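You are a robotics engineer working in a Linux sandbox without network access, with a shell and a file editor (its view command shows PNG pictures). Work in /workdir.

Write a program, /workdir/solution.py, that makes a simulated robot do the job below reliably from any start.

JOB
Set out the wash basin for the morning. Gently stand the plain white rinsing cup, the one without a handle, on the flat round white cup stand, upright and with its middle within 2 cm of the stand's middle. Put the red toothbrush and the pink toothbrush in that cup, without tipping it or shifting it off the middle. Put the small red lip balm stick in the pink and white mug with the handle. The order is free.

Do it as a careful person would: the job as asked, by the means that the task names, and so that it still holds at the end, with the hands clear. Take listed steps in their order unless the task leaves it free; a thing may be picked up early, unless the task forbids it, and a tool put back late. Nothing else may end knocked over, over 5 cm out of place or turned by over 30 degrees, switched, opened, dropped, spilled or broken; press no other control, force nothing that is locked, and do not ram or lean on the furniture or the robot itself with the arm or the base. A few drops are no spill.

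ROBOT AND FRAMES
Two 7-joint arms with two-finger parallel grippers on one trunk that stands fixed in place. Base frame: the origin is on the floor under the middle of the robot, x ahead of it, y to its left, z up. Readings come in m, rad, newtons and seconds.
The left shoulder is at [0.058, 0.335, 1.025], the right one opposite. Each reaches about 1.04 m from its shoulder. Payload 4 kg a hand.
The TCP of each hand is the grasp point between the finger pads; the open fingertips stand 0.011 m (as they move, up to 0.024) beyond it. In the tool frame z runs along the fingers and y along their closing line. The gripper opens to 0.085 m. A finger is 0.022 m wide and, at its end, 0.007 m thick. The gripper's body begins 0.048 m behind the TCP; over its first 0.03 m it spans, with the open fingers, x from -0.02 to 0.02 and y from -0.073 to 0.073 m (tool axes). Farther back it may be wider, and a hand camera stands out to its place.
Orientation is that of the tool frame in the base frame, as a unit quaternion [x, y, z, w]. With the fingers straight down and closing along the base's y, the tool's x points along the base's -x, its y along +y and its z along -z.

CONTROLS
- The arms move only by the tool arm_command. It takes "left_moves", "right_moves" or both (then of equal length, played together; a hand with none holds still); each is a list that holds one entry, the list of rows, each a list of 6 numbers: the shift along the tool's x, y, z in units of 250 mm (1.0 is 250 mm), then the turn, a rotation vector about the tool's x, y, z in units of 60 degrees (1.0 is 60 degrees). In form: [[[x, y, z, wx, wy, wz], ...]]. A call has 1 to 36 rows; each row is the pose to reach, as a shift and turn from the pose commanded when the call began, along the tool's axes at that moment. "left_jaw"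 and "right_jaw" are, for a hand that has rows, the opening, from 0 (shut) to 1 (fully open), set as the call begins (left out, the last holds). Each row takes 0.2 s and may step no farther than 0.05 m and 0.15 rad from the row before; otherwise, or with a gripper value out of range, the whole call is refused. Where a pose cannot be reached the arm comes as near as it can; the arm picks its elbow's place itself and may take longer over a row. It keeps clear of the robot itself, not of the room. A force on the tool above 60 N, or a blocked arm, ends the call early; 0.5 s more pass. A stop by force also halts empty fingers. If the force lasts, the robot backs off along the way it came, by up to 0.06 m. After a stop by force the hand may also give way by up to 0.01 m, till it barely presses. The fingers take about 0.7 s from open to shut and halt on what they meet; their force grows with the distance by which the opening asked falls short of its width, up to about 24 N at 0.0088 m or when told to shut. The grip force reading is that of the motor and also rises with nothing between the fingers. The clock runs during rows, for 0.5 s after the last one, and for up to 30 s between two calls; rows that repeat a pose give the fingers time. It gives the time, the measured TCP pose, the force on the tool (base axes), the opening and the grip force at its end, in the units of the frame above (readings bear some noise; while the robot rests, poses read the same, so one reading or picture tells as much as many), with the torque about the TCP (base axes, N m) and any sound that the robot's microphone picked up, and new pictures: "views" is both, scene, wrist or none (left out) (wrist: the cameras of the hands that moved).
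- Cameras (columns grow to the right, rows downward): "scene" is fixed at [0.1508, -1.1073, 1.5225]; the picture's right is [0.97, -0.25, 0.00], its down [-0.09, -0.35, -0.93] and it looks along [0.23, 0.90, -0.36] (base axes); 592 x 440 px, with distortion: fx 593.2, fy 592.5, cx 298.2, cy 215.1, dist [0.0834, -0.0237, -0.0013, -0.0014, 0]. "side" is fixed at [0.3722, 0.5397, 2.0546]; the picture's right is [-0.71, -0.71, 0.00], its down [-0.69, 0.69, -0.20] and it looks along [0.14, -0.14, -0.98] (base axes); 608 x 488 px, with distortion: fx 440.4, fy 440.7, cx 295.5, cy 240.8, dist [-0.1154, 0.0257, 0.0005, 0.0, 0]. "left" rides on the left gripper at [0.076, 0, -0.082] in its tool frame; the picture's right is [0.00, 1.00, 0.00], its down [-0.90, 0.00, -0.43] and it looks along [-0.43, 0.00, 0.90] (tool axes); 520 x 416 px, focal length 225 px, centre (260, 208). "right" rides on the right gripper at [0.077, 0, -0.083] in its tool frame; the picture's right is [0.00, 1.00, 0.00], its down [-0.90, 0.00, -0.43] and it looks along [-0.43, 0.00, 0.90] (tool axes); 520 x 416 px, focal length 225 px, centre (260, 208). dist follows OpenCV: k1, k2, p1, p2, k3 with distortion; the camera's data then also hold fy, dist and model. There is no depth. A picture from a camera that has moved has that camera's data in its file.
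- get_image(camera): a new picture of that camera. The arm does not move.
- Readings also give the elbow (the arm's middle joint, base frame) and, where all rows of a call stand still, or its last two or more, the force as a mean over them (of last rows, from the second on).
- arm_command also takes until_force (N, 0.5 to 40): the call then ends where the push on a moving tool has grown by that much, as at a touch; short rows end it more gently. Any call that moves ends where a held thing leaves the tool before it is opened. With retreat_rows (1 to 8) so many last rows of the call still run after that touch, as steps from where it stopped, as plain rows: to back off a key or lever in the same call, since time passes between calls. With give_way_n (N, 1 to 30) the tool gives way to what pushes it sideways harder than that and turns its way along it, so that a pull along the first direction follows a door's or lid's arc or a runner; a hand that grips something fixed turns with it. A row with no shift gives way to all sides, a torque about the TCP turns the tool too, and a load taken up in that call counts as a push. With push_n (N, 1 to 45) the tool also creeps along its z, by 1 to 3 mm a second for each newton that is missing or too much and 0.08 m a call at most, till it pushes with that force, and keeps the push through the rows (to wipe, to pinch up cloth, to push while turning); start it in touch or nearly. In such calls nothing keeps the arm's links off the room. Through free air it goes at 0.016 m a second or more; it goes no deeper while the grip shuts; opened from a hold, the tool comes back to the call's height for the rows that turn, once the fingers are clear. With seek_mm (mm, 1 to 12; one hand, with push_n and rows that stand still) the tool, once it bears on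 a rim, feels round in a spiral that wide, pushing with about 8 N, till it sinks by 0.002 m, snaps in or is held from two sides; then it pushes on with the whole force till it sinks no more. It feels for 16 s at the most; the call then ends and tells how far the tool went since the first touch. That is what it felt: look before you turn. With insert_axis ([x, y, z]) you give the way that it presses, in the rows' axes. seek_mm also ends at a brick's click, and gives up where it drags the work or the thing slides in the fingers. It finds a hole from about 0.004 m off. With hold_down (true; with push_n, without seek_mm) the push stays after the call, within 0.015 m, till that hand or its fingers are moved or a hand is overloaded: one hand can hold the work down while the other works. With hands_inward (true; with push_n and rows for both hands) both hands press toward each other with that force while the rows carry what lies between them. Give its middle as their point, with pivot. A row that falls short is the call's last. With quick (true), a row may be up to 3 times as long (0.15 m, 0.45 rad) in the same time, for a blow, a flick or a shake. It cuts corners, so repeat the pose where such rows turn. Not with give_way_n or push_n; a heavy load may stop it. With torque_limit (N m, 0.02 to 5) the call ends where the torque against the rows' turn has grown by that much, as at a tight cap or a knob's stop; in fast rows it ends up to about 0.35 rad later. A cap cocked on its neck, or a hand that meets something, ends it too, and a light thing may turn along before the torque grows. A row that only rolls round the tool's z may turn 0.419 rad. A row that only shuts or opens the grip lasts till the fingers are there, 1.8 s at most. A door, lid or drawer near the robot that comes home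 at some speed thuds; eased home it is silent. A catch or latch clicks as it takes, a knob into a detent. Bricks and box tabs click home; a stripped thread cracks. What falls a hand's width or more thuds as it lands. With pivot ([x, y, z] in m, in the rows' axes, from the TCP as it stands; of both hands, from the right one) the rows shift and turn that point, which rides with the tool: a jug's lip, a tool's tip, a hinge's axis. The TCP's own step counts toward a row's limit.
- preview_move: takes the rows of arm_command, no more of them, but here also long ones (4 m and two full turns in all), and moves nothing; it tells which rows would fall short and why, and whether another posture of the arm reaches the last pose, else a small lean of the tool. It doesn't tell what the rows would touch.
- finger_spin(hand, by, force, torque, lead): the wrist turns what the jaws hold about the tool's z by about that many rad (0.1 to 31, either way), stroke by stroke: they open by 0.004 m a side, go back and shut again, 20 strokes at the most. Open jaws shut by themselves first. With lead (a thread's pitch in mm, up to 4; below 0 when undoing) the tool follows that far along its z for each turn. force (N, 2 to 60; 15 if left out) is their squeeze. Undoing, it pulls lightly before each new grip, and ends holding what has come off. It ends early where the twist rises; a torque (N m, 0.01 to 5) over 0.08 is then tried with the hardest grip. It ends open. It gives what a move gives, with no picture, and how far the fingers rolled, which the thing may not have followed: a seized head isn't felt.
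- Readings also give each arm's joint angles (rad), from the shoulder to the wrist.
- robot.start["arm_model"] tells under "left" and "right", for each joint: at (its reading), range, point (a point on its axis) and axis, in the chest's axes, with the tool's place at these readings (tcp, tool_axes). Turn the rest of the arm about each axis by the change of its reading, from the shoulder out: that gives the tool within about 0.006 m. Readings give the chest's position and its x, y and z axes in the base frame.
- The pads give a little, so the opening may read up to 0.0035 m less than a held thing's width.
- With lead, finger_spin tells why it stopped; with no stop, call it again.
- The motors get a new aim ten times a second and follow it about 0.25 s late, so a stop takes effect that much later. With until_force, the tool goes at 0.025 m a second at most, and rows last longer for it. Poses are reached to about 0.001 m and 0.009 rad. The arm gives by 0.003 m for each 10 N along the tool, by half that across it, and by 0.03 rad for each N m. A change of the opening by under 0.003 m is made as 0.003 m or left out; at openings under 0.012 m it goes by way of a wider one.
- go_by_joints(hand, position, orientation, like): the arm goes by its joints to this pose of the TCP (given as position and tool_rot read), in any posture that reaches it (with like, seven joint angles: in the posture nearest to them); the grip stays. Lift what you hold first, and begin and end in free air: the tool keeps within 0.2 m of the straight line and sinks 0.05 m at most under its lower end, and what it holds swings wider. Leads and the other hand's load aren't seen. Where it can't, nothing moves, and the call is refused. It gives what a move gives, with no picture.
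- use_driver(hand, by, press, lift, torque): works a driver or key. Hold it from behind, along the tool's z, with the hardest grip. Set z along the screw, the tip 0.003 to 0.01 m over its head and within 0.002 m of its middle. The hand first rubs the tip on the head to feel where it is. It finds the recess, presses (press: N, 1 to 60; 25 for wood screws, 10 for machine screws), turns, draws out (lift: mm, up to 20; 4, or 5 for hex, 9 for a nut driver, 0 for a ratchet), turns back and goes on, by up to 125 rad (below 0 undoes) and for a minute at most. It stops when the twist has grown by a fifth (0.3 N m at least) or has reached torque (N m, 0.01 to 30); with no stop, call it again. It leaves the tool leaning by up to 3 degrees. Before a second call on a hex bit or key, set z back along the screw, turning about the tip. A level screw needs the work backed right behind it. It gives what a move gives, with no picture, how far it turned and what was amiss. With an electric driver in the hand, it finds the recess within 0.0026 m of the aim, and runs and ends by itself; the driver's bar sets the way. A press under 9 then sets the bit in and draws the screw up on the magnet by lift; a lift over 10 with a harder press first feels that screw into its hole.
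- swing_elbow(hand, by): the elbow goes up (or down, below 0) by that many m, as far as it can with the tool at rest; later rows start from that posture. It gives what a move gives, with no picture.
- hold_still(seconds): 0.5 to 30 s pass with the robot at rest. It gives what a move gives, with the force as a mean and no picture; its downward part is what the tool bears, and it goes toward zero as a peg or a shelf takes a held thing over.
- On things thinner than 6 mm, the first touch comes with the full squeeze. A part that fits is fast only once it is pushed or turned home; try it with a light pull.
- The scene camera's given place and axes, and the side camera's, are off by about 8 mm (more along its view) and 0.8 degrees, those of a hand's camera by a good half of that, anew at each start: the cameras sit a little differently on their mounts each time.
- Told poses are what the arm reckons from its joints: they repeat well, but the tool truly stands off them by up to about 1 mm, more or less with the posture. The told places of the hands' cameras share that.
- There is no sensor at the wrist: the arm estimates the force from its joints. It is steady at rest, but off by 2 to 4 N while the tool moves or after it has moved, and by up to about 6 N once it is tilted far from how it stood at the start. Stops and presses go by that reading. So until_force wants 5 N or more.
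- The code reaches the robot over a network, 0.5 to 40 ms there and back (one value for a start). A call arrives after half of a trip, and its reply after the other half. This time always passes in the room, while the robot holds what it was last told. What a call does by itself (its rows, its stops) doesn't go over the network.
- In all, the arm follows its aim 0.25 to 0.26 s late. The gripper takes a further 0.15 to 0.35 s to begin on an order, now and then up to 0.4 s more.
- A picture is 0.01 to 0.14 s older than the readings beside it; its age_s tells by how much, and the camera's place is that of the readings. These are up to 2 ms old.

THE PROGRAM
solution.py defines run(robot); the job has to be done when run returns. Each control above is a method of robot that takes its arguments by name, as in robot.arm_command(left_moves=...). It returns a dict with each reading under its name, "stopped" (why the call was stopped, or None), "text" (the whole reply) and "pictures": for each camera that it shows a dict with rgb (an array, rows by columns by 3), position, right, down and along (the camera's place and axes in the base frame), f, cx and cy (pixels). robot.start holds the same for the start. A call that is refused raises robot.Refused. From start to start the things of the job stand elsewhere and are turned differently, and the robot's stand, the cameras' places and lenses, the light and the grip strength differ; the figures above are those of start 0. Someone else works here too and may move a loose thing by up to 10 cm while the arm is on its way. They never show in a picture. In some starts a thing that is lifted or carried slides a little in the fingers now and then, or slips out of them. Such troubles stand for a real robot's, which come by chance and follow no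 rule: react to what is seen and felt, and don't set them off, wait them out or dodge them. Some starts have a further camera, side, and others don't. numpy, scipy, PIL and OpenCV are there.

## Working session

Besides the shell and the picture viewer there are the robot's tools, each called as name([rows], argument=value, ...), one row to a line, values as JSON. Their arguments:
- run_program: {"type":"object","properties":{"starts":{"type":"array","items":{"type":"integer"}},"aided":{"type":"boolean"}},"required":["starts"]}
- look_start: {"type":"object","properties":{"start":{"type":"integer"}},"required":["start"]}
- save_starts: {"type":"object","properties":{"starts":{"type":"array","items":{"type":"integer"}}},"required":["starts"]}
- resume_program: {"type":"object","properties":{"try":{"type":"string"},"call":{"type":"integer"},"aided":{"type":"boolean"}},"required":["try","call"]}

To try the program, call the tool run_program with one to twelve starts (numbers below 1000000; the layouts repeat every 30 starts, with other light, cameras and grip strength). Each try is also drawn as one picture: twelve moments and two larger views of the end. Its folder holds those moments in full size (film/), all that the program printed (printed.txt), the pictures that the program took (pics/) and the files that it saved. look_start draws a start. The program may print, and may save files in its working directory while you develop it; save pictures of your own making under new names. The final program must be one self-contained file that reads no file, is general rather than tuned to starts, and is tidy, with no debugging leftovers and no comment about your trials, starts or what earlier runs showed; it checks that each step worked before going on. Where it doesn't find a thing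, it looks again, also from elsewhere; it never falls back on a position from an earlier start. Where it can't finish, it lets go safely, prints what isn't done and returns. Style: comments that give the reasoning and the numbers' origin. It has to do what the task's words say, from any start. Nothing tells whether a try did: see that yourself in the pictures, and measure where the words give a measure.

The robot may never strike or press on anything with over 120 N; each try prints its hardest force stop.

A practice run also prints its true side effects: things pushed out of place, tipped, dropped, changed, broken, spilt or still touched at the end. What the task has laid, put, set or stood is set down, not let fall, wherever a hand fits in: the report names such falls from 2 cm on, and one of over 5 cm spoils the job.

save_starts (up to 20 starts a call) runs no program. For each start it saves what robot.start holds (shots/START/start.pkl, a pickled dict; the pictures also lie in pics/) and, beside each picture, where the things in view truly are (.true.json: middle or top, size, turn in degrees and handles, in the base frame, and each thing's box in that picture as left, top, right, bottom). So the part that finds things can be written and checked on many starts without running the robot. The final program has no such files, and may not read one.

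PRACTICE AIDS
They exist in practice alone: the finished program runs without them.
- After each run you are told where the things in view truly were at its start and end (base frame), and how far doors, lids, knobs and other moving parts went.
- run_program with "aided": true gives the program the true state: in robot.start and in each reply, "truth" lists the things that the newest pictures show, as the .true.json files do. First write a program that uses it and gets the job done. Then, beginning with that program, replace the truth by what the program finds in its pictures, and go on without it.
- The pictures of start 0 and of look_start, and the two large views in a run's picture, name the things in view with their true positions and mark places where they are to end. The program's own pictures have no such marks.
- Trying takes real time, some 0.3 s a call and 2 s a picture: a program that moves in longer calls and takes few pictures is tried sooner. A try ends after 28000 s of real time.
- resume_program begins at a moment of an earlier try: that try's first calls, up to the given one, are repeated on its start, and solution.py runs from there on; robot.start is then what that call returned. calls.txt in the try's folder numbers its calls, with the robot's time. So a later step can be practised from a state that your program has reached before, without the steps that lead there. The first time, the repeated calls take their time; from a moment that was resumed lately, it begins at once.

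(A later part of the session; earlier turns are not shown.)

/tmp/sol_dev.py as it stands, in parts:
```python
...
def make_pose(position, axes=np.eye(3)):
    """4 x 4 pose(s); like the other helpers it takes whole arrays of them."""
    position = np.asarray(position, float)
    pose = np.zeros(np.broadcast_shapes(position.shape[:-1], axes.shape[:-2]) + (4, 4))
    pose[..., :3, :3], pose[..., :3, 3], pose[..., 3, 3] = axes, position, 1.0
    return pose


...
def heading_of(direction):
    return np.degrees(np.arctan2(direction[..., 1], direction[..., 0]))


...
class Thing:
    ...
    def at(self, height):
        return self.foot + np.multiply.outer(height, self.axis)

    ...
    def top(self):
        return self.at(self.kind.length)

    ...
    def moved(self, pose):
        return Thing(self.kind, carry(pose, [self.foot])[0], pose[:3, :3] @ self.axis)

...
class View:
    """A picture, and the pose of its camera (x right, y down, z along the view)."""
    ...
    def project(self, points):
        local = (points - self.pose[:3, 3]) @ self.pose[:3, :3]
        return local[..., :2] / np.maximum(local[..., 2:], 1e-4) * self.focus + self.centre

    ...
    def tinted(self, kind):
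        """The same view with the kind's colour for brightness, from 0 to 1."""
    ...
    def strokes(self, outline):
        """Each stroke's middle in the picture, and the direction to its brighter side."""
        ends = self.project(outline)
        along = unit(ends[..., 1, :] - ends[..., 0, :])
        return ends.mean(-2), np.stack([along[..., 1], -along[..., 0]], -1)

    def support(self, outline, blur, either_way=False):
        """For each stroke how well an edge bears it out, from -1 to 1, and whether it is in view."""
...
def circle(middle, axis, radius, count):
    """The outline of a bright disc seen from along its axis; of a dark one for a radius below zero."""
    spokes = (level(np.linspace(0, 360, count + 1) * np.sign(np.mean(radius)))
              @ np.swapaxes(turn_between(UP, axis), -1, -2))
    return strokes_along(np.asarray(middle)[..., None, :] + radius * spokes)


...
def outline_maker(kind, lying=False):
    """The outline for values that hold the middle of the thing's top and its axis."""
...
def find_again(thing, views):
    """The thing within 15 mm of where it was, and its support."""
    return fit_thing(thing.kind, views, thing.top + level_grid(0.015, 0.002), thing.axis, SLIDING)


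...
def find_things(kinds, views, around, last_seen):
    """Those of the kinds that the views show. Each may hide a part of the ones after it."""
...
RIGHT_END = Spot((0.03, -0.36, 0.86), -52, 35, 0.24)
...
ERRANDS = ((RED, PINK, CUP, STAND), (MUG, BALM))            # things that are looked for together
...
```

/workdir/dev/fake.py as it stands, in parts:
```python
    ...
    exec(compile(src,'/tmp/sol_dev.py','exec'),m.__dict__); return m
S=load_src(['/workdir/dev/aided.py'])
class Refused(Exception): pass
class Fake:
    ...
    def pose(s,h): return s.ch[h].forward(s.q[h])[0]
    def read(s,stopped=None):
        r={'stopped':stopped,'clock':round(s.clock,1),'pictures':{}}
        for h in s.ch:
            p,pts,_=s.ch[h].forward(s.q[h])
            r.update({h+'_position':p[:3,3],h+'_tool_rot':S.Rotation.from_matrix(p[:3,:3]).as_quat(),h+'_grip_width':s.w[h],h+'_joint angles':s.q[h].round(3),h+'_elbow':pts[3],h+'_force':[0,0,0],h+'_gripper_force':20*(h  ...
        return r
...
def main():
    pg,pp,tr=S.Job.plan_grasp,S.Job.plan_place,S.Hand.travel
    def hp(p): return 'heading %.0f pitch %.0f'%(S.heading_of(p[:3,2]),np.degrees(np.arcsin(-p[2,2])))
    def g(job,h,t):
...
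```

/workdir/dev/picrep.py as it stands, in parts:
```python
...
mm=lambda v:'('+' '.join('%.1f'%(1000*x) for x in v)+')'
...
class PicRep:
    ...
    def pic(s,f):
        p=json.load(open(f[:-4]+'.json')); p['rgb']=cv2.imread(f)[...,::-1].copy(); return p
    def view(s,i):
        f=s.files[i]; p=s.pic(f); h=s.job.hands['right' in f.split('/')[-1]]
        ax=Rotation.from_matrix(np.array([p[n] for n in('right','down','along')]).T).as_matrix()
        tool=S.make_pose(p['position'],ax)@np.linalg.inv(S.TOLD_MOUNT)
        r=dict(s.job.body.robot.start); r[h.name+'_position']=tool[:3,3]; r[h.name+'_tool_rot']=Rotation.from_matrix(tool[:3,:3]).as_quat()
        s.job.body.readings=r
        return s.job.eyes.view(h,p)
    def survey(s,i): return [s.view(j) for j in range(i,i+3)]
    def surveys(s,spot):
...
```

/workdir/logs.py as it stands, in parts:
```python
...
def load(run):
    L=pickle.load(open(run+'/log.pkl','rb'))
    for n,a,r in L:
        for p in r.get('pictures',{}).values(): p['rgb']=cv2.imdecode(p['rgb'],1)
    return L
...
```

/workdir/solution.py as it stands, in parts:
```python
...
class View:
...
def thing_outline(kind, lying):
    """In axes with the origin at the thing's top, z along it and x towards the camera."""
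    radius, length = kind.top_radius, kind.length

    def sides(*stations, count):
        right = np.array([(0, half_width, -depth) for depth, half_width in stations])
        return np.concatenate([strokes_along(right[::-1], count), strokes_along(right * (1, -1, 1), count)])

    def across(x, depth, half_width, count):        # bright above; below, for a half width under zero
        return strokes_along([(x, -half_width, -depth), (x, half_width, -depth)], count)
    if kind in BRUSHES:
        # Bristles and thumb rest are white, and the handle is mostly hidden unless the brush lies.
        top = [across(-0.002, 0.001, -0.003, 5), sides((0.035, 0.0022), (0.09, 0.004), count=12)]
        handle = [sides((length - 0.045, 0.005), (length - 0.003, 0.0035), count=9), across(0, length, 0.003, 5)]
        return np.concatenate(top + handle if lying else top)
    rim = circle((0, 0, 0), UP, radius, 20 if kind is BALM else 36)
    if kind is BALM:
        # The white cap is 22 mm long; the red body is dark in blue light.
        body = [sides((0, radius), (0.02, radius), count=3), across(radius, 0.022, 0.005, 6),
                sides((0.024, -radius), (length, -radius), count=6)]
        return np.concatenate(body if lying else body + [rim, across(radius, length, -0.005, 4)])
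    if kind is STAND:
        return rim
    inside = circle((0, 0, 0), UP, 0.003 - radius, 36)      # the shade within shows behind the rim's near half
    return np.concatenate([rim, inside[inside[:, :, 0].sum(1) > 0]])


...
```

```bash
cd /workdir && cat > dev/ends.py <<'EOF'
"ends.py RUN with D = {start: (cup xy, stand xy yaw, balm xy, mug xy yaw)} on stdin"
import glob, json, cv2, numpy as np, sys
run=sys.argv[1]; D=eval(sys.stdin.read())
d=lambda a:np.array([np.cos(np.radians(a)),np.sin(np.radians(a))]); n=lambda v:round(1000*np.linalg.norm(v),1)
def crop(s,p,half,maxd,N):
    for f in sorted(glob.glob(f'runs/{run}_start{s}/pics/*_[lr]*.json'))[::-1]:
        c=json.load(open(f)); d=np.array(p)-c['position']; z=d@np.array(c['along'])
        if z<0.1 or np.linalg.norm(d)>maxd: continue
        u=c['cx']+c['f']*(d@np.array(c['right']))/z; v=c['cy']+c['f']*(d@np.array(c['down']))/z
        if not(60<u<460 and 30<v<300): continue
        im=cv2.imread(f[:-5]+'.png'); k=N/(2*half*c['f']/z)
        return cv2.warpAffine(im,np.array([[k,0,N/2-k*u],[0,k,N/2-k*v]]),(N,N),flags=cv2.INTER_CUBIC)
    return np.zeros((N,N,3),np.uint8)
t=[]
print('start cup-disc cup-toldmiddle balm-mug (mm), pictures')
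for s,(c,st,b,m) in D.items():
    c=np.array(c); print(s,n(c-st[:2]-.0095*d(st[2])),n(c-st[:2]),n(np.array(b)-m[:2]+.0125*d(m[2])),len([f for f in glob.glob(f'runs/{run}_start{s}/pics/*.png') if '000_' not in f]))
    o=crop(s,(*c,.88),.125,.45,300); o[-100:,-100:]=crop(s,(*b,.83),.06,.45,100)
    cv2.putText(o,str(s),(4,16),0,.5,(0,255,255),1); t.append(o)
t+=[0*t[0]]*(-len(t)%4)
cv2.imwrite('/tmp/ends.png',np.vstack([np.hstack(t[i:i+4]) for i in range(0,len(t),4)]))
EOF
python3 dev/ends.py 016 <<'EOF'
{172:((.818,.129),(.814,.138,-45),(.391,.866),(.397,.856,-52)),
173:((.809,.172),(.804,.166,52),(.264,.716),(.274,.709,-33)),
174:((.825,.101),(.831,.107,-137),(.421,.754),(.413,.763,142)),
175:((.756,.117),(.765,.122,-148),(.27,.571),(.282,.569,-16)),
176:((.785,.098),(.779,.102,-45),(.324,.701),(.329,.689,-77)),
177:((.78,.117),(.774,.112,35),(.273,.771),(.267,.762,-125)),
178:((.856,.096),(.85,.102,-45),(.385,.642),(.387,.631,-75)),
179:((.788,.164),(.779,.173,-45),(.264,.775),(.258,.788,106)),
190:((.594,-.506),(.603,-.505,179),(.736,.261),(.749,.263,7)),
191:((.569,-.533),(.573,-.529,-90),(.769,.235),(.765,.224,-110)),
193:((.607,-.447),(.607,-.459,86),(.635,.336),(.635,.323,-97)),
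200:((.66,-.409),(.671,-.413,159),(.997,.311),(.988,.311,-176))}
EOF
```

```text
start cup-disc cup-toldmiddle balm-mug (mm), pictures
172 3.5 9.8 1.7 33
173 1.7 7.8 0.5 33
174 1.1 8.5 2.3 33
175 0.9 10.3 1.4 38
176 2.8 7.2 2.2 33
177 1.8 7.8 1.7 33
178 1.0 8.5 1.6 33
179 3.2 12.7 2.7 33
190 1.3 9.1 0.8 33
191 6.8 5.7 0.8 33
193 2.6 12.0 1.6 33
200 2.2 11.7 3.6 33
```

View /tmp/ends.png

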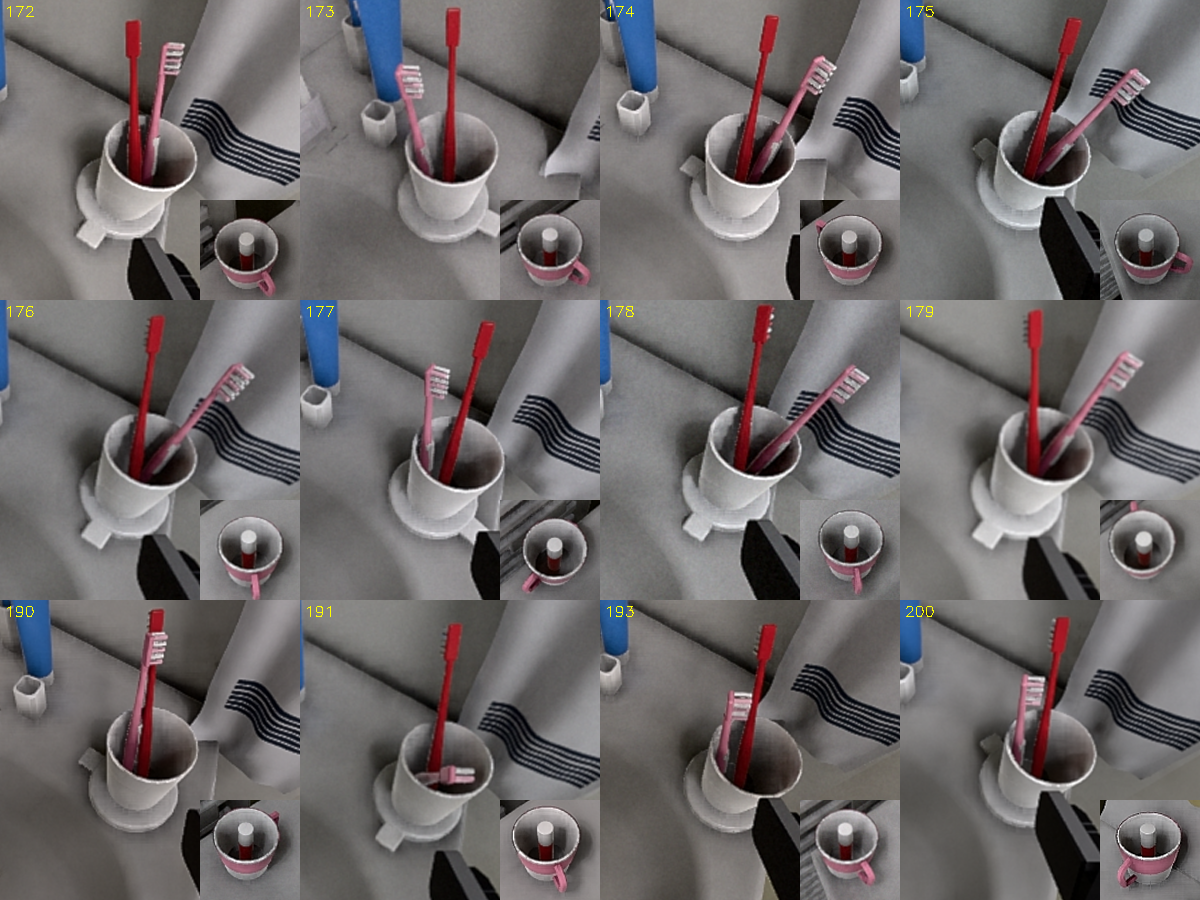

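save_starts(starts=[172,173,174,175,176,177,178,179,190,191,193,200])

```text
shots/172: start.pkl, pics/000_scene.true.json, pics/000_right.true.json, pics/000_left.true.json, pics/000_side.true.json
shots/173: start.pkl, pics/000_scene.true.json, pics/000_right.true.json, pics/000_left.true.json, pics/000_side.true.json
shots/174: start.pkl, pics/000_scene.true.json, pics/000_right.true.json, pics/000_left.true.json, pics/000_side.true.json
shots/175: start.pkl, pics/000_scene.true.json, pics/000_right.true.json, pics/000_left.true.json, pics/000_side.true.json
shots/176: start.pkl, pics/000_scene.true.json, pics/000_right.true.json, pics/000_left.true.json, pics/000_side.true.json
shots/177: start.pkl, pics/000_scene.true.json, pics/000_right.true.json, pics/000_left.true.json, pics/000_side.true.json
shots/178: start.pkl, pics/000_scene.true.json, pics/000_right.true.json, pics/000_left.true.json, pics/000_side.true.json
shots/179: start.pkl, pics/000_scene.true.json, pics/000_right.true.json, pics/000_left.true.json, pics/000_side.true.json
shots/190: start.pkl, pics/000_scene.true.json, pics/000_right.true.json, pics/000_left.true.json, pics/000_side.true.json
shots/191: start.pkl, pics/000_scene.true.json, pics/000_right.true.json, pics/000_left.true.json, pics/000_side.true.json
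shots/193: start.pkl, pics/000_scene.true.json, pics/000_right.true.json, pics/000_left.true.json, pics/000_side.true.json
shots/200: start.pkl, pics/000_scene.true.json, pics/000_right.true.json, pics/000_left.true.json, pics/000_side.true.json
```

```bash
cd /workdir && cat > /tmp/tp.py <<'EOF'
import sys; sys.path.insert(0,'/workdir/dev')
from picrep import *
rows=[]
for name,idx in (('016_start175',(14,15,16,19,20,21)),('016_start190',(14,15,16,17,19,20))):
    R=PicRep(name); last={}; print(name,R.surveys(S.RIGHT_END))
    sv=R.surveys(S.RIGHT_END)
    for i in range(12,24):
        if i in sv:
            F=S.find_things(S.ERRANDS[0],R.survey(i),np.array(S.RIGHT_END.middle),last); last.update(F)
            t=F[S.PINK]; print(' survey',i,mm(t.foot),mm(t.top),'tilt %.1f'%t.tilt)
        elif i-1 not in sv and i-2 not in sv:
            v=R.view(i); t2,s=S.find_again(t,[v]); h=R.job.hands['right' in R.files[i][-10:]]
            sh=t2.foot-t.foot; print('  look',i,R.files[i][-13:],'s%.2f'%s,mm(sh),'sideways %.1f'%(1000*sh@h.pose[:3,1]),'heading %.0f'%S.heading_of(h.pose[:3,2]))
            if np.linalg.norm(sh)<0.011: t=t.moved(S.make_pose(h.pose[:3,1]*(sh@h.pose[:3,1])))
    T=[]
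    for i in idx:
        v=R.view(i); p=np.array([.145,-.295,.88]); u=v.project(p); z=max((p-v.pose[:3,3])@v.pose[:3,2],.1); k=260/(2*.11*v.focus/z)
        o=cv2.warpAffine(v.rgb[...,::-1].astype(np.uint8),np.array([[k,0,130-k*u[0]],[0,k,130-k*u[1]]]),(260,260),flags=cv2.INTER_CUBIC)
        cv2.putText(o,name[-3:]+' #%d'%i,(4,16),0,.5,(0,255,255),1); T.append(o)
    rows.append(np.hstack(T))
cv2.imwrite('/tmp/pk.png',np.vstack(rows))
EOF
python3 /tmp/tp.py
```

```text
016_start175 [0, 6, 12, 17, 23, 35]
 survey 12 (144.4 -285.2 809.7) (144.4 -285.2 964.7) tilt 0.0
  look 15 /074_left.png s0.70 (-3.7 4.3 -0.0) sideways 0.0 heading -50
  look 16 /076_left.png s0.69 (-8.8 9.4 -0.0) sideways 0.7 heading -50
 survey 17 (144.4 -285.0 799.6) (144.4 -285.0 954.6) tilt 0.0
  look 20 /088_left.png s0.75 (-1.1 0.5 -0.0) sideways 0.5 heading -50
  look 21 /091_left.png s0.75 (0.2 0.0 -0.0) sideways -0.1 heading -50
  look 22 /097_left.png s0.00 (-13.0 -7.0 -0.0) sideways 14.6 heading -70
 survey 23 (-108.5 -335.2 807.1) (-124.3 -377.8 955.3) tilt 17.1
016_start190 [0, 6, 12, 18, 30]
 survey 12 (145.1 -284.9 809.3) (145.1 -284.9 964.3) tilt 0.0
  look 15 062_right.png s0.73 (-4.1 9.3 -0.0) sideways -0.2 heading -65
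  look 16 064_right.png s0.71 (-4.1 8.2 -0.0) sideways 0.3 heading -65
  look 17 071_right.png s0.00 (-13.0 -7.0 0.0) sideways 13.7 heading -41
 survey 18 (-74.5 -313.7 787.6) (-41.1 -364.7 930.2) tilt 23.1
  look 21 /088_left.png s0.00 (-13.0 -7.0 0.0) sideways -6.2 heading 53
  look 22 /093_left.png s0.00 (-13.0 -7.0 0.0) sideways 6.3 heading 3
  look 23 /095_left.png s0.00 (-13.0 -7.0 0.0) sideways 0.1 heading 28
```

View /tmp/pk.png

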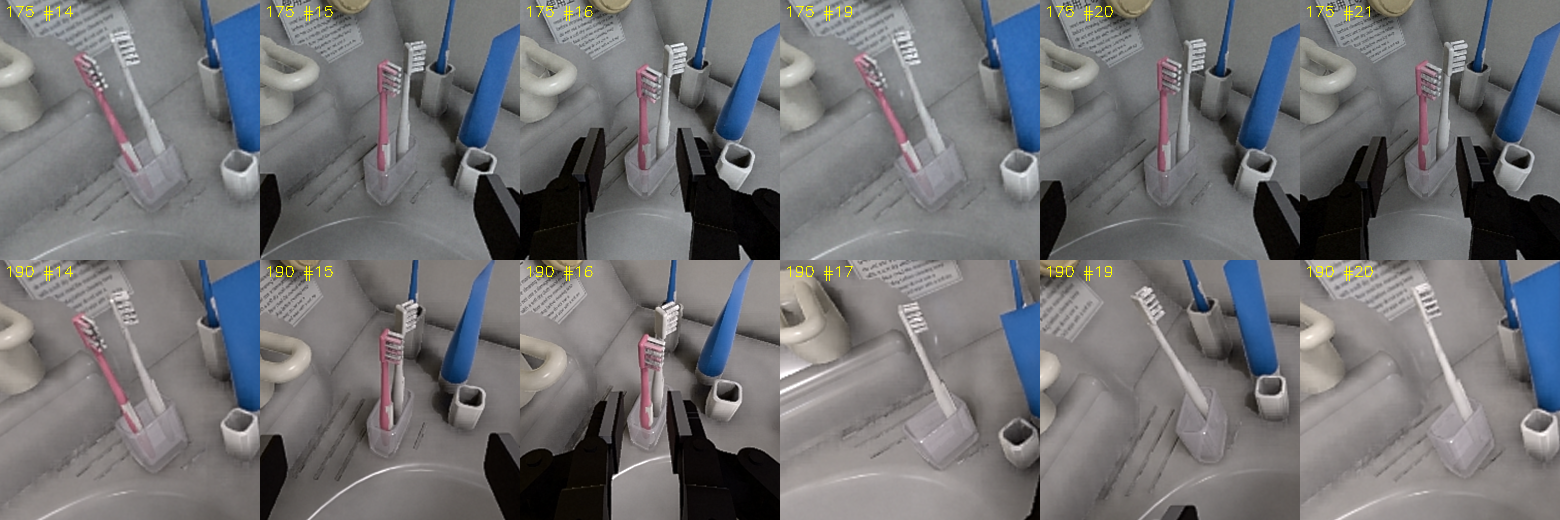

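```bash
cd /workdir && cat > dev/cache_views.py <<'EOF'
"stores the right-end surveys of runs (pictures as png, poses, masks) for quick tests of the brush fits"
import sys; sys.path.insert(0,'/workdir/dev')
from picrep import *
os.makedirs('/tmp/sv',exist_ok=True)
for name in sys.argv[1:]:
    R=PicRep(name); out=[]
    for i in R.surveys(S.RIGHT_END):
        out.append([(R.files[i+j],v.pose,np.packbits(v.clear>0.5)) for j,v in enumerate(R.survey(i))])
    pickle.dump(out,open(f'/tmp/sv/{name}.pkl','wb'))
EOF
cat >> dev/picrep.py <<'EOF'
def cached(name):
    for sv in pickle.load(open(f'/tmp/sv/{name}.pkl','rb')):
        vs=[]
        for f,pose,c in sv:
            v=S.View(PicRep.pic(None,f),pose); v.clear=np.unpackbits(c).reshape(v.clear.shape).astype(np.float32); vs.append(v)
        yield vs
EOF
L=($(ls runs | grep -E '^01[346]')); (python3 dev/cache_views.py ${L[@]:0:17} & python3 dev/cache_views.py ${L[@]:17}; wait)
cat > dev/t_height.py <<'EOF'
"height of the brushes' tops per survey; '~' marks one that leans (in the cup)"
import sys; sys.path.insert(0,'/workdir/dev')
from picrep import *
sup={}; _s=S.search
def search(k,v,a):
    r=_s(k,v,a); sup[k]=r[1]; return r
S.search=search
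for name in sys.argv[1:]:
    o={S.RED:[],S.PINK:[]}
    for v in cached(name):
        F=S.find_things(S.BRUSHES,v,np.array(S.RIGHT_END.middle),{})
        for k in o: o[k].append('none' if k not in F else '%.0f%s%d'%(1000*F[k].top[2]-900,'~' if F[k].foot[0]<0.04 else '/',10*sup[k]))
    print(name[-3:],'red',*o[S.RED],'| pink',*o[S.PINK],flush=True)
EOF
cat > dev/h.sh <<'EOF'
cd /workdir; L=($(ls /tmp/sv | sed 's/.pkl//')); n=$((${#L[@]}/2)); (python3 dev/${1:-t_height.py} ${L[@]:0:$n} > /tmp/h1.txt 2>&1 & python3 dev/${1:-t_height.py} ${L[@]:$n} > /tmp/h2.txt 2>&1; wait); cat /tmp/h1.txt /tmp/h2.txt
EOF
time bash dev/h.sh
```

```text
150 red 74/8 73/8 61~8 61~7 62~7 | pink 56/7 55/7 55/7 61~7 65~7
151 red 73/8 74/8 63~8 63~7 63~7 | pink 56/7 56/7 55/7 63~7 63~7
152 red 73/8 71/8 58~9 58~9 58~9 | pink 54/7 54/7 54/7 57~6 55~6
153 red 73/8 75/8 63~8 59~7 60~7 | pink 57/7 58/7 58/7 64~7 64~7
154 red 73/8 73/8 73/8 61~8 61~8 61~8 | pink 56/7 56/7 56/7 56/7 67~6 86~6
155 red 72/8 71/8 70/8 60~8 61~7 59~7 | pink 53/7 53/7 53/7 53/7 80~6 62~7
156 red 72/8 72/8 62~8 62~8 63~8 | pink 67/7 55/7 67/7 63~7 68~6
157 red 74/8 75/8 60~8 59~8 59~9 | pink 56/7 56/7 56/7 86~6 86~6
158 red 73/8 72/8 59~8 58~8 59~8 | pink 56/7 55/7 55/7 64~7 61~7
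159 red 73/8 74/8 73/8 60~8 60~8 60~8 | pink 54/7 55/7 55/7 65/7 81~6 59~6
160 red 73/8 72/8 59~8 58~7 58~8 | pink 54/7 54/7 54/7 61~7 62~7
161 red 69/8 70/8 57~8 57~7 58~7 | pink 53/7 59/7 51/7 65~7 60~7
162 red 72/8 72/8 61~8 60~7 59~7 | pink 54/7 55/7 55/7 61~7 64~7
163 red 73/8 73/8 72/8 59~8 60~8 59~8 | pink 56/7 55/7 56/7 55/7 59~7 58~7
164 red 74/8 74/8 60~8 60~8 60~8 | pink 57/7 68/7 67/7 65~7 67~6
165 red 73/8 74/8 65~8 62~8 63~8 | pink 57/7 68/7 55/7 50~4 52~4
166 red 74/8 74/8 59~8 59~7 58~7 | pink 56/7 55/7 56/7 62~7 62~8
167 red 75/8 74/8 61~8 61~7 61~7 | pink 57/7 55/7 56/7 64~7 64~7
168 red 72/8 73/8 65~8 65~8 65~8 | pink 54/7 55/7 55/7 63~7 66~7
169 red 76/8 76/8 62~8 61~7 61~7 | pink 58/7 58/7 58/7 63~8 62~7
170 red 72/8 72/8 72/8 58~8 58~7 58~7 | pink 54/7 54/7 54/7 53/7 63~7 62~8
171 red 74/8 73/8 62~9 62~8 62~8 | pink 55/7 55/7 55/7 63~8 62~7
172 red 73/8 73/8 62~8 62~8 62~8 | pink 53/7 54/8 54/8 49~7 50~7
173 red 72/8 73/8 60~9 59~9 58~9 | pink 54/7 54/7 53/7 63~7 62~7
174 red 71/8 70/8 58~8 58~8 58~8 | pink 52/7 52/7 53/7 58~7 59~7
175 red 74/8 72/8 59~8 58~8 58~8 58~8 | pink 55/7 55/7 65/7 55/7 55~7 54~7
176 red 73/8 74/8 59~8 58~8 59~8 | pink 55/7 56/7 56/7 39~7 49~7
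177 red 72/8 72/8 60~8 60~7 60~7 | pink 54/8 55/7 54/7 65~8 63~7
178 red 75/8 73/8 64~9 64~8 65~8 | pink 58/7 56/7 57/7 86~6 62~7
179 red 75/8 75/8 61~8 61~8 62~8 | pink 57/7 57/7 58/7 57~7 84~6
190 red 73/8 73/8 60~8 59~7 59~7 | pink 55/7 54/7 64/7 30~6 24~6
191 red 70/8 70/8 56~8 56~8 56~8 | pink 53/7 54/7 54/7 29~6 44~6
193 red 72/8 72/8 60~8 59~8 59~8 | pink 54/7 54/7 62/7 61~7 62~7
200 red 71/8 71/8 59~8 60~7 60~7 | pink 54/7 54/7 54/7 62~8 61~8
real	2m12.186s
user	4m13.636s
sys	0m0.809s
```

```bash
cd /workdir && cat > /tmp/tv.py <<'EOF'
import sys; sys.path.insert(0,'/workdir/dev')
from picrep import *
rows=[]
for name,k in (('016_start190',2),('014_start164',1),('016_start178',3)):
    vs=list(cached(name)); v=vs[k]; 
    ref=S.find_things(S.BRUSHES,vs[0 if k<3 else 4],np.array(S.RIGHT_END.middle),{})[S.PINK]
    T=[]
    for w in v:
        t=w.tinted(S.PINK); u=w.project(ref.at(.1)); kk=3.6
        M=np.array([[kk,0,120-kk*u[0]],[0,kk,170-kk*u[1]]])
        a=cv2.warpAffine(w.rgb[...,::-1].astype(np.uint8),M,(240,340),flags=cv2.INTER_CUBIC)
        b=cv2.cvtColor(cv2.warpAffine((255*t.light).astype(np.uint8),M,(240,340),flags=cv2.INTER_LINEAR),cv2.COLOR_GRAY2BGR)
        px,n=t.strokes(S.outline_maker(S.PINK)(np.r_[ref.top,ref.axis],t))
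        for p in px: cv2.circle(b,(M@np.r_[p,1]).round().astype(int).tolist(),1,(0,0,255),-1)
        T+=[a,b]
    rows.append(np.hstack(T))
    tv=[w.tinted(S.PINK) for w in v]
    for d in (-.02,-.01,-.005,-.002,0,.002,.005,.01,.02):
        s=sum(t.support(S.outline_maker(S.PINK)(np.r_[ref.top+d*ref.axis,ref.axis],t),0.8)[0] for t in tv)
        print('%+d: top %.0f sides %.0f;'%(1000*d,s[:5].sum(),s[5:].sum()),end=' ')
    print()
cv2.imwrite('/tmp/tv.png',np.vstack(rows))
EOF
python3 /tmp/tv.py
```

```text
-20: top -10 sides 25; -10: top -12 sides 38; -5: top -6 sides 45; -2: top 3 sides 50; +0: top 11 sides 53; +2: top 6 sides 57; +5: top 0 sides 61; +10: top 0 sides 64; +20: top 0 sides 49; 
-20: top -8 sides 20; -10: top -11 sides 35; -5: top -9 sides 43; -2: top 3 sides 48; +0: top 11 sides 51; +2: top 7 sides 55; +5: top 0 sides 59; +10: top 0 sides 63; +20: top 0 sides 49; 
-20: top -9 sides 43; -10: top -6 sides 47; -5: top -4 sides 49; -2: top -1 sides 49; +0: top 5 sides 49; +2: top 7 sides 48; +5: top 0 sides 49; +10: top 0 sides 50; +20: top 0 sides 49; 
```

View /tmp/tv.png

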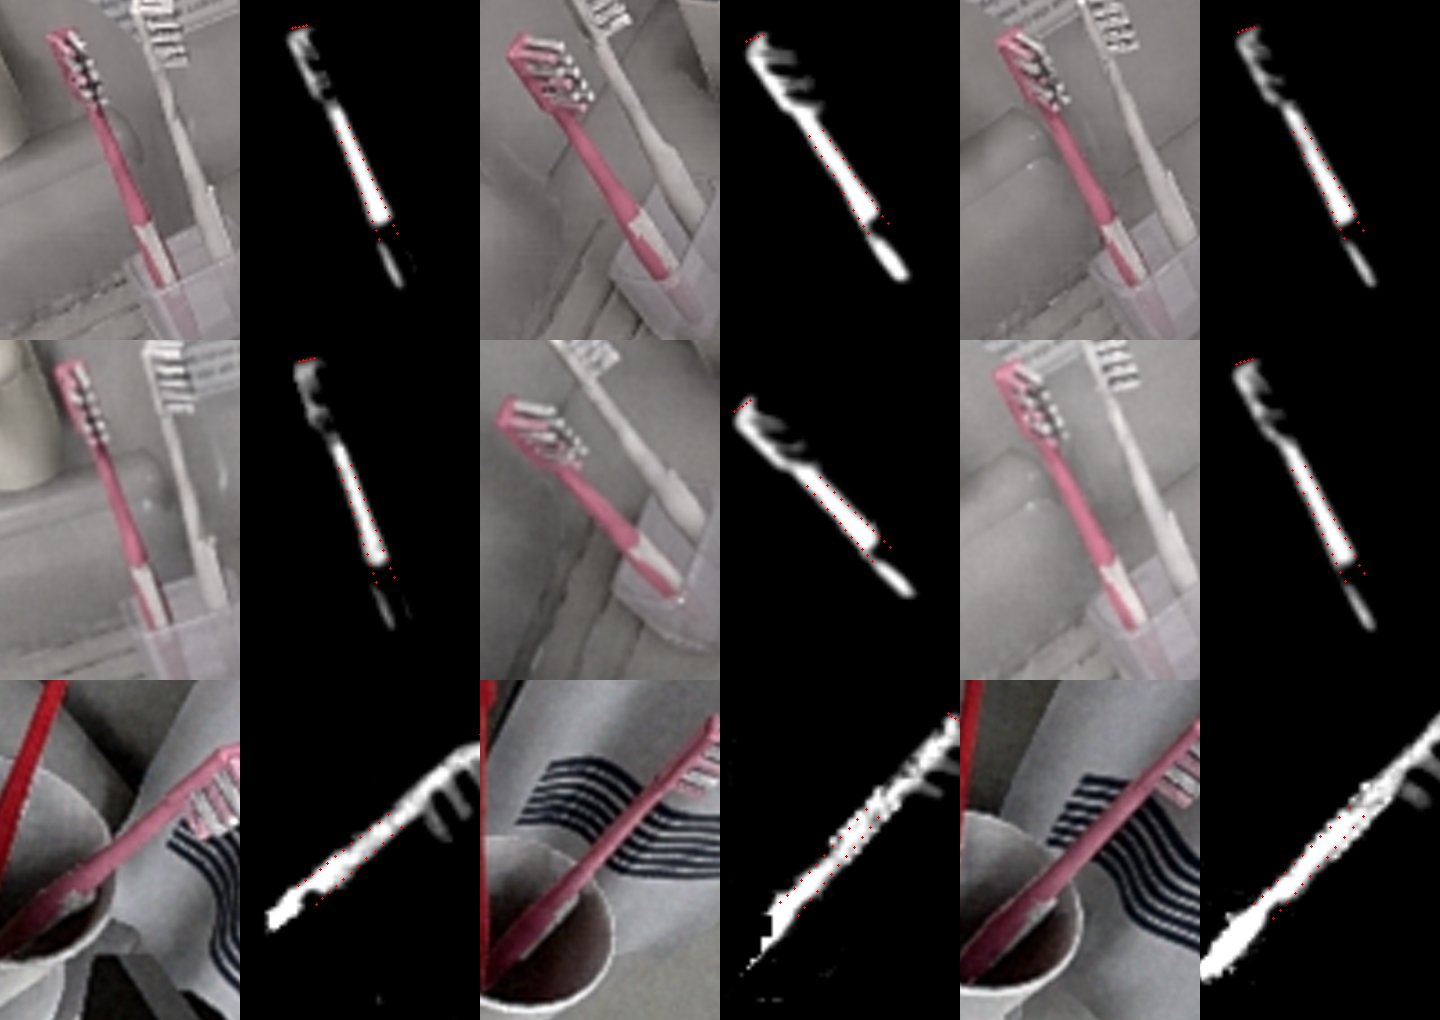

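```bash
cd /workdir && rm -rf old/src_7 && cp -r src old/src_7 && cp solution.py old/solution_run016.py && cat > /tmp/var.py <<'EOF'
import sys
s=open('/workdir/old/solution_run016.py').read()
a="top = [across(-0.002, 0.001, -0.003, 5), sides((0.035, 0.0022), (0.09, 0.004), count=12)]"
assert a in s
for n,c in (('A',5),('B',9)):
    open(f'/tmp/var{n}.py','w').write(s.replace(a,f"top = [across(-0.002, 0.001, -0.003, {c}), sides((0.2 * length, 0.0022), (0.5 * length, 0.004), count=12)]"))
EOF
python3 /tmp/var.py; SOL=/tmp/varA.py bash dev/h.sh > /tmp/A.txt; SOL=/tmp/varB.py bash dev/h.sh > /tmp/B.txt; paste <(cut -d'|' -f2 /tmp/A.txt | awk '{printf "%-40s\n",$0}') /tmp/B.txt
```

```text
 pink 55/8 55/8 55/8 62~7 60~7          	150 red 74/8 74/8 61~8 61~7 61~7 | pink 55/8 55/8 55/8 62~7 60~6
 pink 55/8 55/8 54/8 63~8 62~8          	151 red 74/8 74/8 64~8 64~7 64~7 | pink 55/8 55/8 54/8 63~7 62~7
 pink 53/8 53/8 54/8 56~6 55~6          	152 red 73/8 73/8 58~8 59~8 59~8 | pink 53/8 54/8 54/8 56~6 54~6
 pink 57/8 58/8 57/8 63~8 63~8          	153 red 75/8 75/8 63~8 59~7 60~7 | pink 57/8 58/8 57/8 63~8 63~8
 pink 55/8 56/8 55/8 55/8 58~7 64~7     	154 red 74/8 74/8 74/8 61~8 61~8 61~8 | pink 55/8 56/8 55/8 55/8 58~6 63~7
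 pink 53/8 52/8 52/8 53/8 62~7 62~8     	155 red 72/8 72/8 71/8 60~8 61~7 60~7 | pink 52/8 52/8 52/8 53/8 63~7 63~7
 pink 55/8 55/8 55/8 44~7 65~7          	156 red 73/8 71/8 61~8 61~8 63~8 | pink 54/8 55/8 56/8 43~7 47~7
 pink 55/8 55/8 56/8 44~7 80~6          	157 red 74/8 74/8 59~8 59~8 59~8 | pink 55/8 55/8 56/8 62~6 63~6
 pink 55/8 56/8 55/8 61~7 61~8          	158 red 73/8 72/8 59~8 58~8 59~8 | pink 55/8 54/8 54/8 62~7 61~7
 pink 54/8 55/8 55/8 55/8 60~7 60~7     	159 red 74/8 74/8 74/8 60~8 60~8 60~8 | pink 54/8 54/8 55/8 56/8 59~7 59~7
 pink 54/8 54/8 53/8 60~8 60~8          	160 red 73/8 72/8 59~8 58~8 58~8 | pink 54/8 54/8 53/8 60~7 59~7
 pink 51/8 51/8 50/8 59~7 56~7          	161 red 69/8 69/8 56~8 57~7 58~7 | pink 51/8 50/8 50/8 57~7 55~6
 pink 54/8 54/8 54/8 63~8 64~8          	162 red 72/8 73/8 61~8 60~7 60~7 | pink 54/8 54/8 54/8 62~7 64~7
 pink 56/8 55/8 56/8 54/8 62~7 58~7     	163 red 73/8 73/8 72/8 59~8 60~8 59~8 | pink 56/8 54/8 56/8 55/8 62~7 63~7
 pink 56/8 56/8 56/8 62~7 63~7          	164 red 74/8 74/8 60~8 60~8 61~8 | pink 56/8 56/8 56/8 63~6 63~6
 pink 55/8 56/8 55/8 53~5 none          	165 red 73/8 74/8 64~8 62~8 63~8 | pink 55/8 56/8 55/8 34~4 50~5
 pink 55/8 55/8 55/8 61~8 61~8          	166 red 74/8 74/8 59~8 59~7 58~7 | pink 55/8 55/8 55/8 61~8 61~8
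 pink 56/8 55/8 55/8 63~8 63~8          	167 red 76/8 75/8 61~8 61~7 61~7 | pink 56/8 55/8 55/8 62~7 64~7
 pink 54/8 51/6 56/8 64~7 65~6          	168 red 72/8 73/8 65~8 65~8 64~8 | pink 55/8 54/8 56/8 65~6 66~6
 pink 57/8 57/8 58/8 62~8 63~8          	169 red 76/8 76/8 62~8 61~7 60~7 | pink 57/8 58/8 58/8 62~7 63~7
 pink 53/8 53/8 54/8 52/8 61~8 60~8     	170 red 71/8 72/8 72/8 58~8 59~7 58~7 | pink 53/8 53/8 54/8 52/8 60~7 60~7
 pink 55/8 55/8 54/8 59~7 60~8          	171 red 74/8 74/8 62~9 62~8 62~8 | pink 55/8 55/8 54/8 60~7 61~7
 pink 53/8 53/8 53/8 50~8 51~8          	172 red 73/8 73/8 62~8 62~8 61~8 | pink 53/8 53/8 53/8 50~7 51~7
 pink 53/8 54/8 53/8 61~7 60~7          	173 red 72/8 72/8 59~8 58~8 57~8 | pink 54/8 53/8 52/8 60~7 59~7
 pink 52/8 52/8 51/8 58~8 59~8          	174 red 70/8 71/8 60~8 57~8 58~8 | pink 51/8 52/8 51/8 58~7 59~7
 pink 55/8 54/8 54/8 54/8 54~8 54~8     	175 red 73/8 73/8 59~8 59~8 59~8 59~8 | pink 55/8 54/8 54/8 55/8 54~7 54~7
 pink 55/8 57/8 55/8 51~7 62~7          	176 red 73/8 74/8 60~8 58~8 60~8 | pink 54/8 55/8 55/8 50~7 62~6
 pink 54/8 54/8 53/8 62~8 62~8          	177 red 73/8 71/8 60~8 60~7 60~7 | pink 54/8 54/8 53/8 62~7 62~7
 pink 57/8 56/8 56/8 64~6 62~7          	178 red 76/8 75/8 65~8 64~8 65~8 | pink 57/8 56/8 57/8 46~6 62~6
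 pink 57/8 56/8 57/8 48~7 49~7          	179 red 75/8 76/8 61~8 61~8 62~8 | pink 57/8 56/8 57/8 49~7 49~7
 pink 53/8 53/8 53/8 32~8 13~5          	190 red 73/8 72/8 60~8 59~7 58~7 | pink 55/8 53/8 53/8 32~7 32~7
 pink 52/8 52/8 52/8 44~6 42~5          	191 red 70/8 70/8 56~8 56~8 56~8 | pink 52/8 52/8 52/8 none 44~6
 pink 53/8 55/8 53/8 60~7 60~7          	193 red 72/8 72/8 60~8 59~8 59~8 | pink 53/8 53/8 53/8 60~7 60~6
 pink 52/8 53/8 53/8 61~8 62~8          	200 red 71/8 71/8 59~8 60~7 61~7 | pink 52/8 53/8 54/8 61~7 61~7
```

```bash
cd /workdir && cat > /tmp/tv.py <<'EOF'
import sys; sys.path.insert(0,'/workdir/dev')
from picrep import *
_f=S.fit_thing
def fit(k,v,*a):
    r=_f(k,v,*a)
    if k is S.PINK: print('   fit',mm(r[0].foot),mm(r[0].top),'tilt %.0f s%.2f'%(r[0].tilt,r[1])); G['t']=r[0]; G['v']=v
    return r
S.fit_thing=fit; G={}
rows=[]
for name,k in (('016_start191',3),('014_start165',3),('016_start190',3)):
    v=list(cached(name))[k]; print(name)
    S.find_things(S.BRUSHES,v,np.array(S.RIGHT_END.middle),{}); ref=G['t']
    T=[]
    for w in G['v']:
        t=w.tinted(S.PINK); u=w.project(ref.at(.11)); kk=1.9
        M=np.array([[kk,0,110-kk*u[0]],[0,kk,110-kk*u[1]]])
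        a=cv2.warpAffine(w.rgb[...,::-1].astype(np.uint8),M,(220,220),flags=cv2.INTER_CUBIC)
        b=cv2.warpAffine(np.dstack([255*t.light*1+90*(1-t.clear),255*t.light,255*t.light]).clip(0,255).astype(np.uint8),M,(220,220),flags=cv2.INTER_LINEAR)
        px,n=t.strokes(S.outline_maker(S.PINK)(np.r_[ref.top,ref.axis],t))
        for p in px: cv2.circle(b,(M@np.r_[p,1]).round().astype(int).tolist(),1,(0,0,255),-1)
        T+=[a,b]
    rows.append(np.hstack(T))
cv2.imwrite('/tmp/tv.png',np.vstack(rows))
EOF
SOL=/tmp/varB.py python3 /tmp/tv.py
```

```text
016_start191
   fit (-160.7 -433.9 786.4) (-94.6 -338.6 889.2) tilt 48 s0.35
   fit (-66.2 -366.8 795.4) (-190.1 -459.9 795.5) tilt 90 s0.15
014_start165
   fit (-102.6 -396.5 786.0) (-139.3 -346.9 928.2) tilt 23 s0.46
   fit (-106.2 -395.2 792.4) (-137.7 -341.8 934.5) tilt 24 s0.46
016_start190
   fit (-77.9 -307.7 780.7) (-42.2 -362.9 921.1) tilt 25 s0.56
   fit (-70.5 -318.5 786.6) (-43.0 -363.2 932.4) tilt 20 s0.71
```

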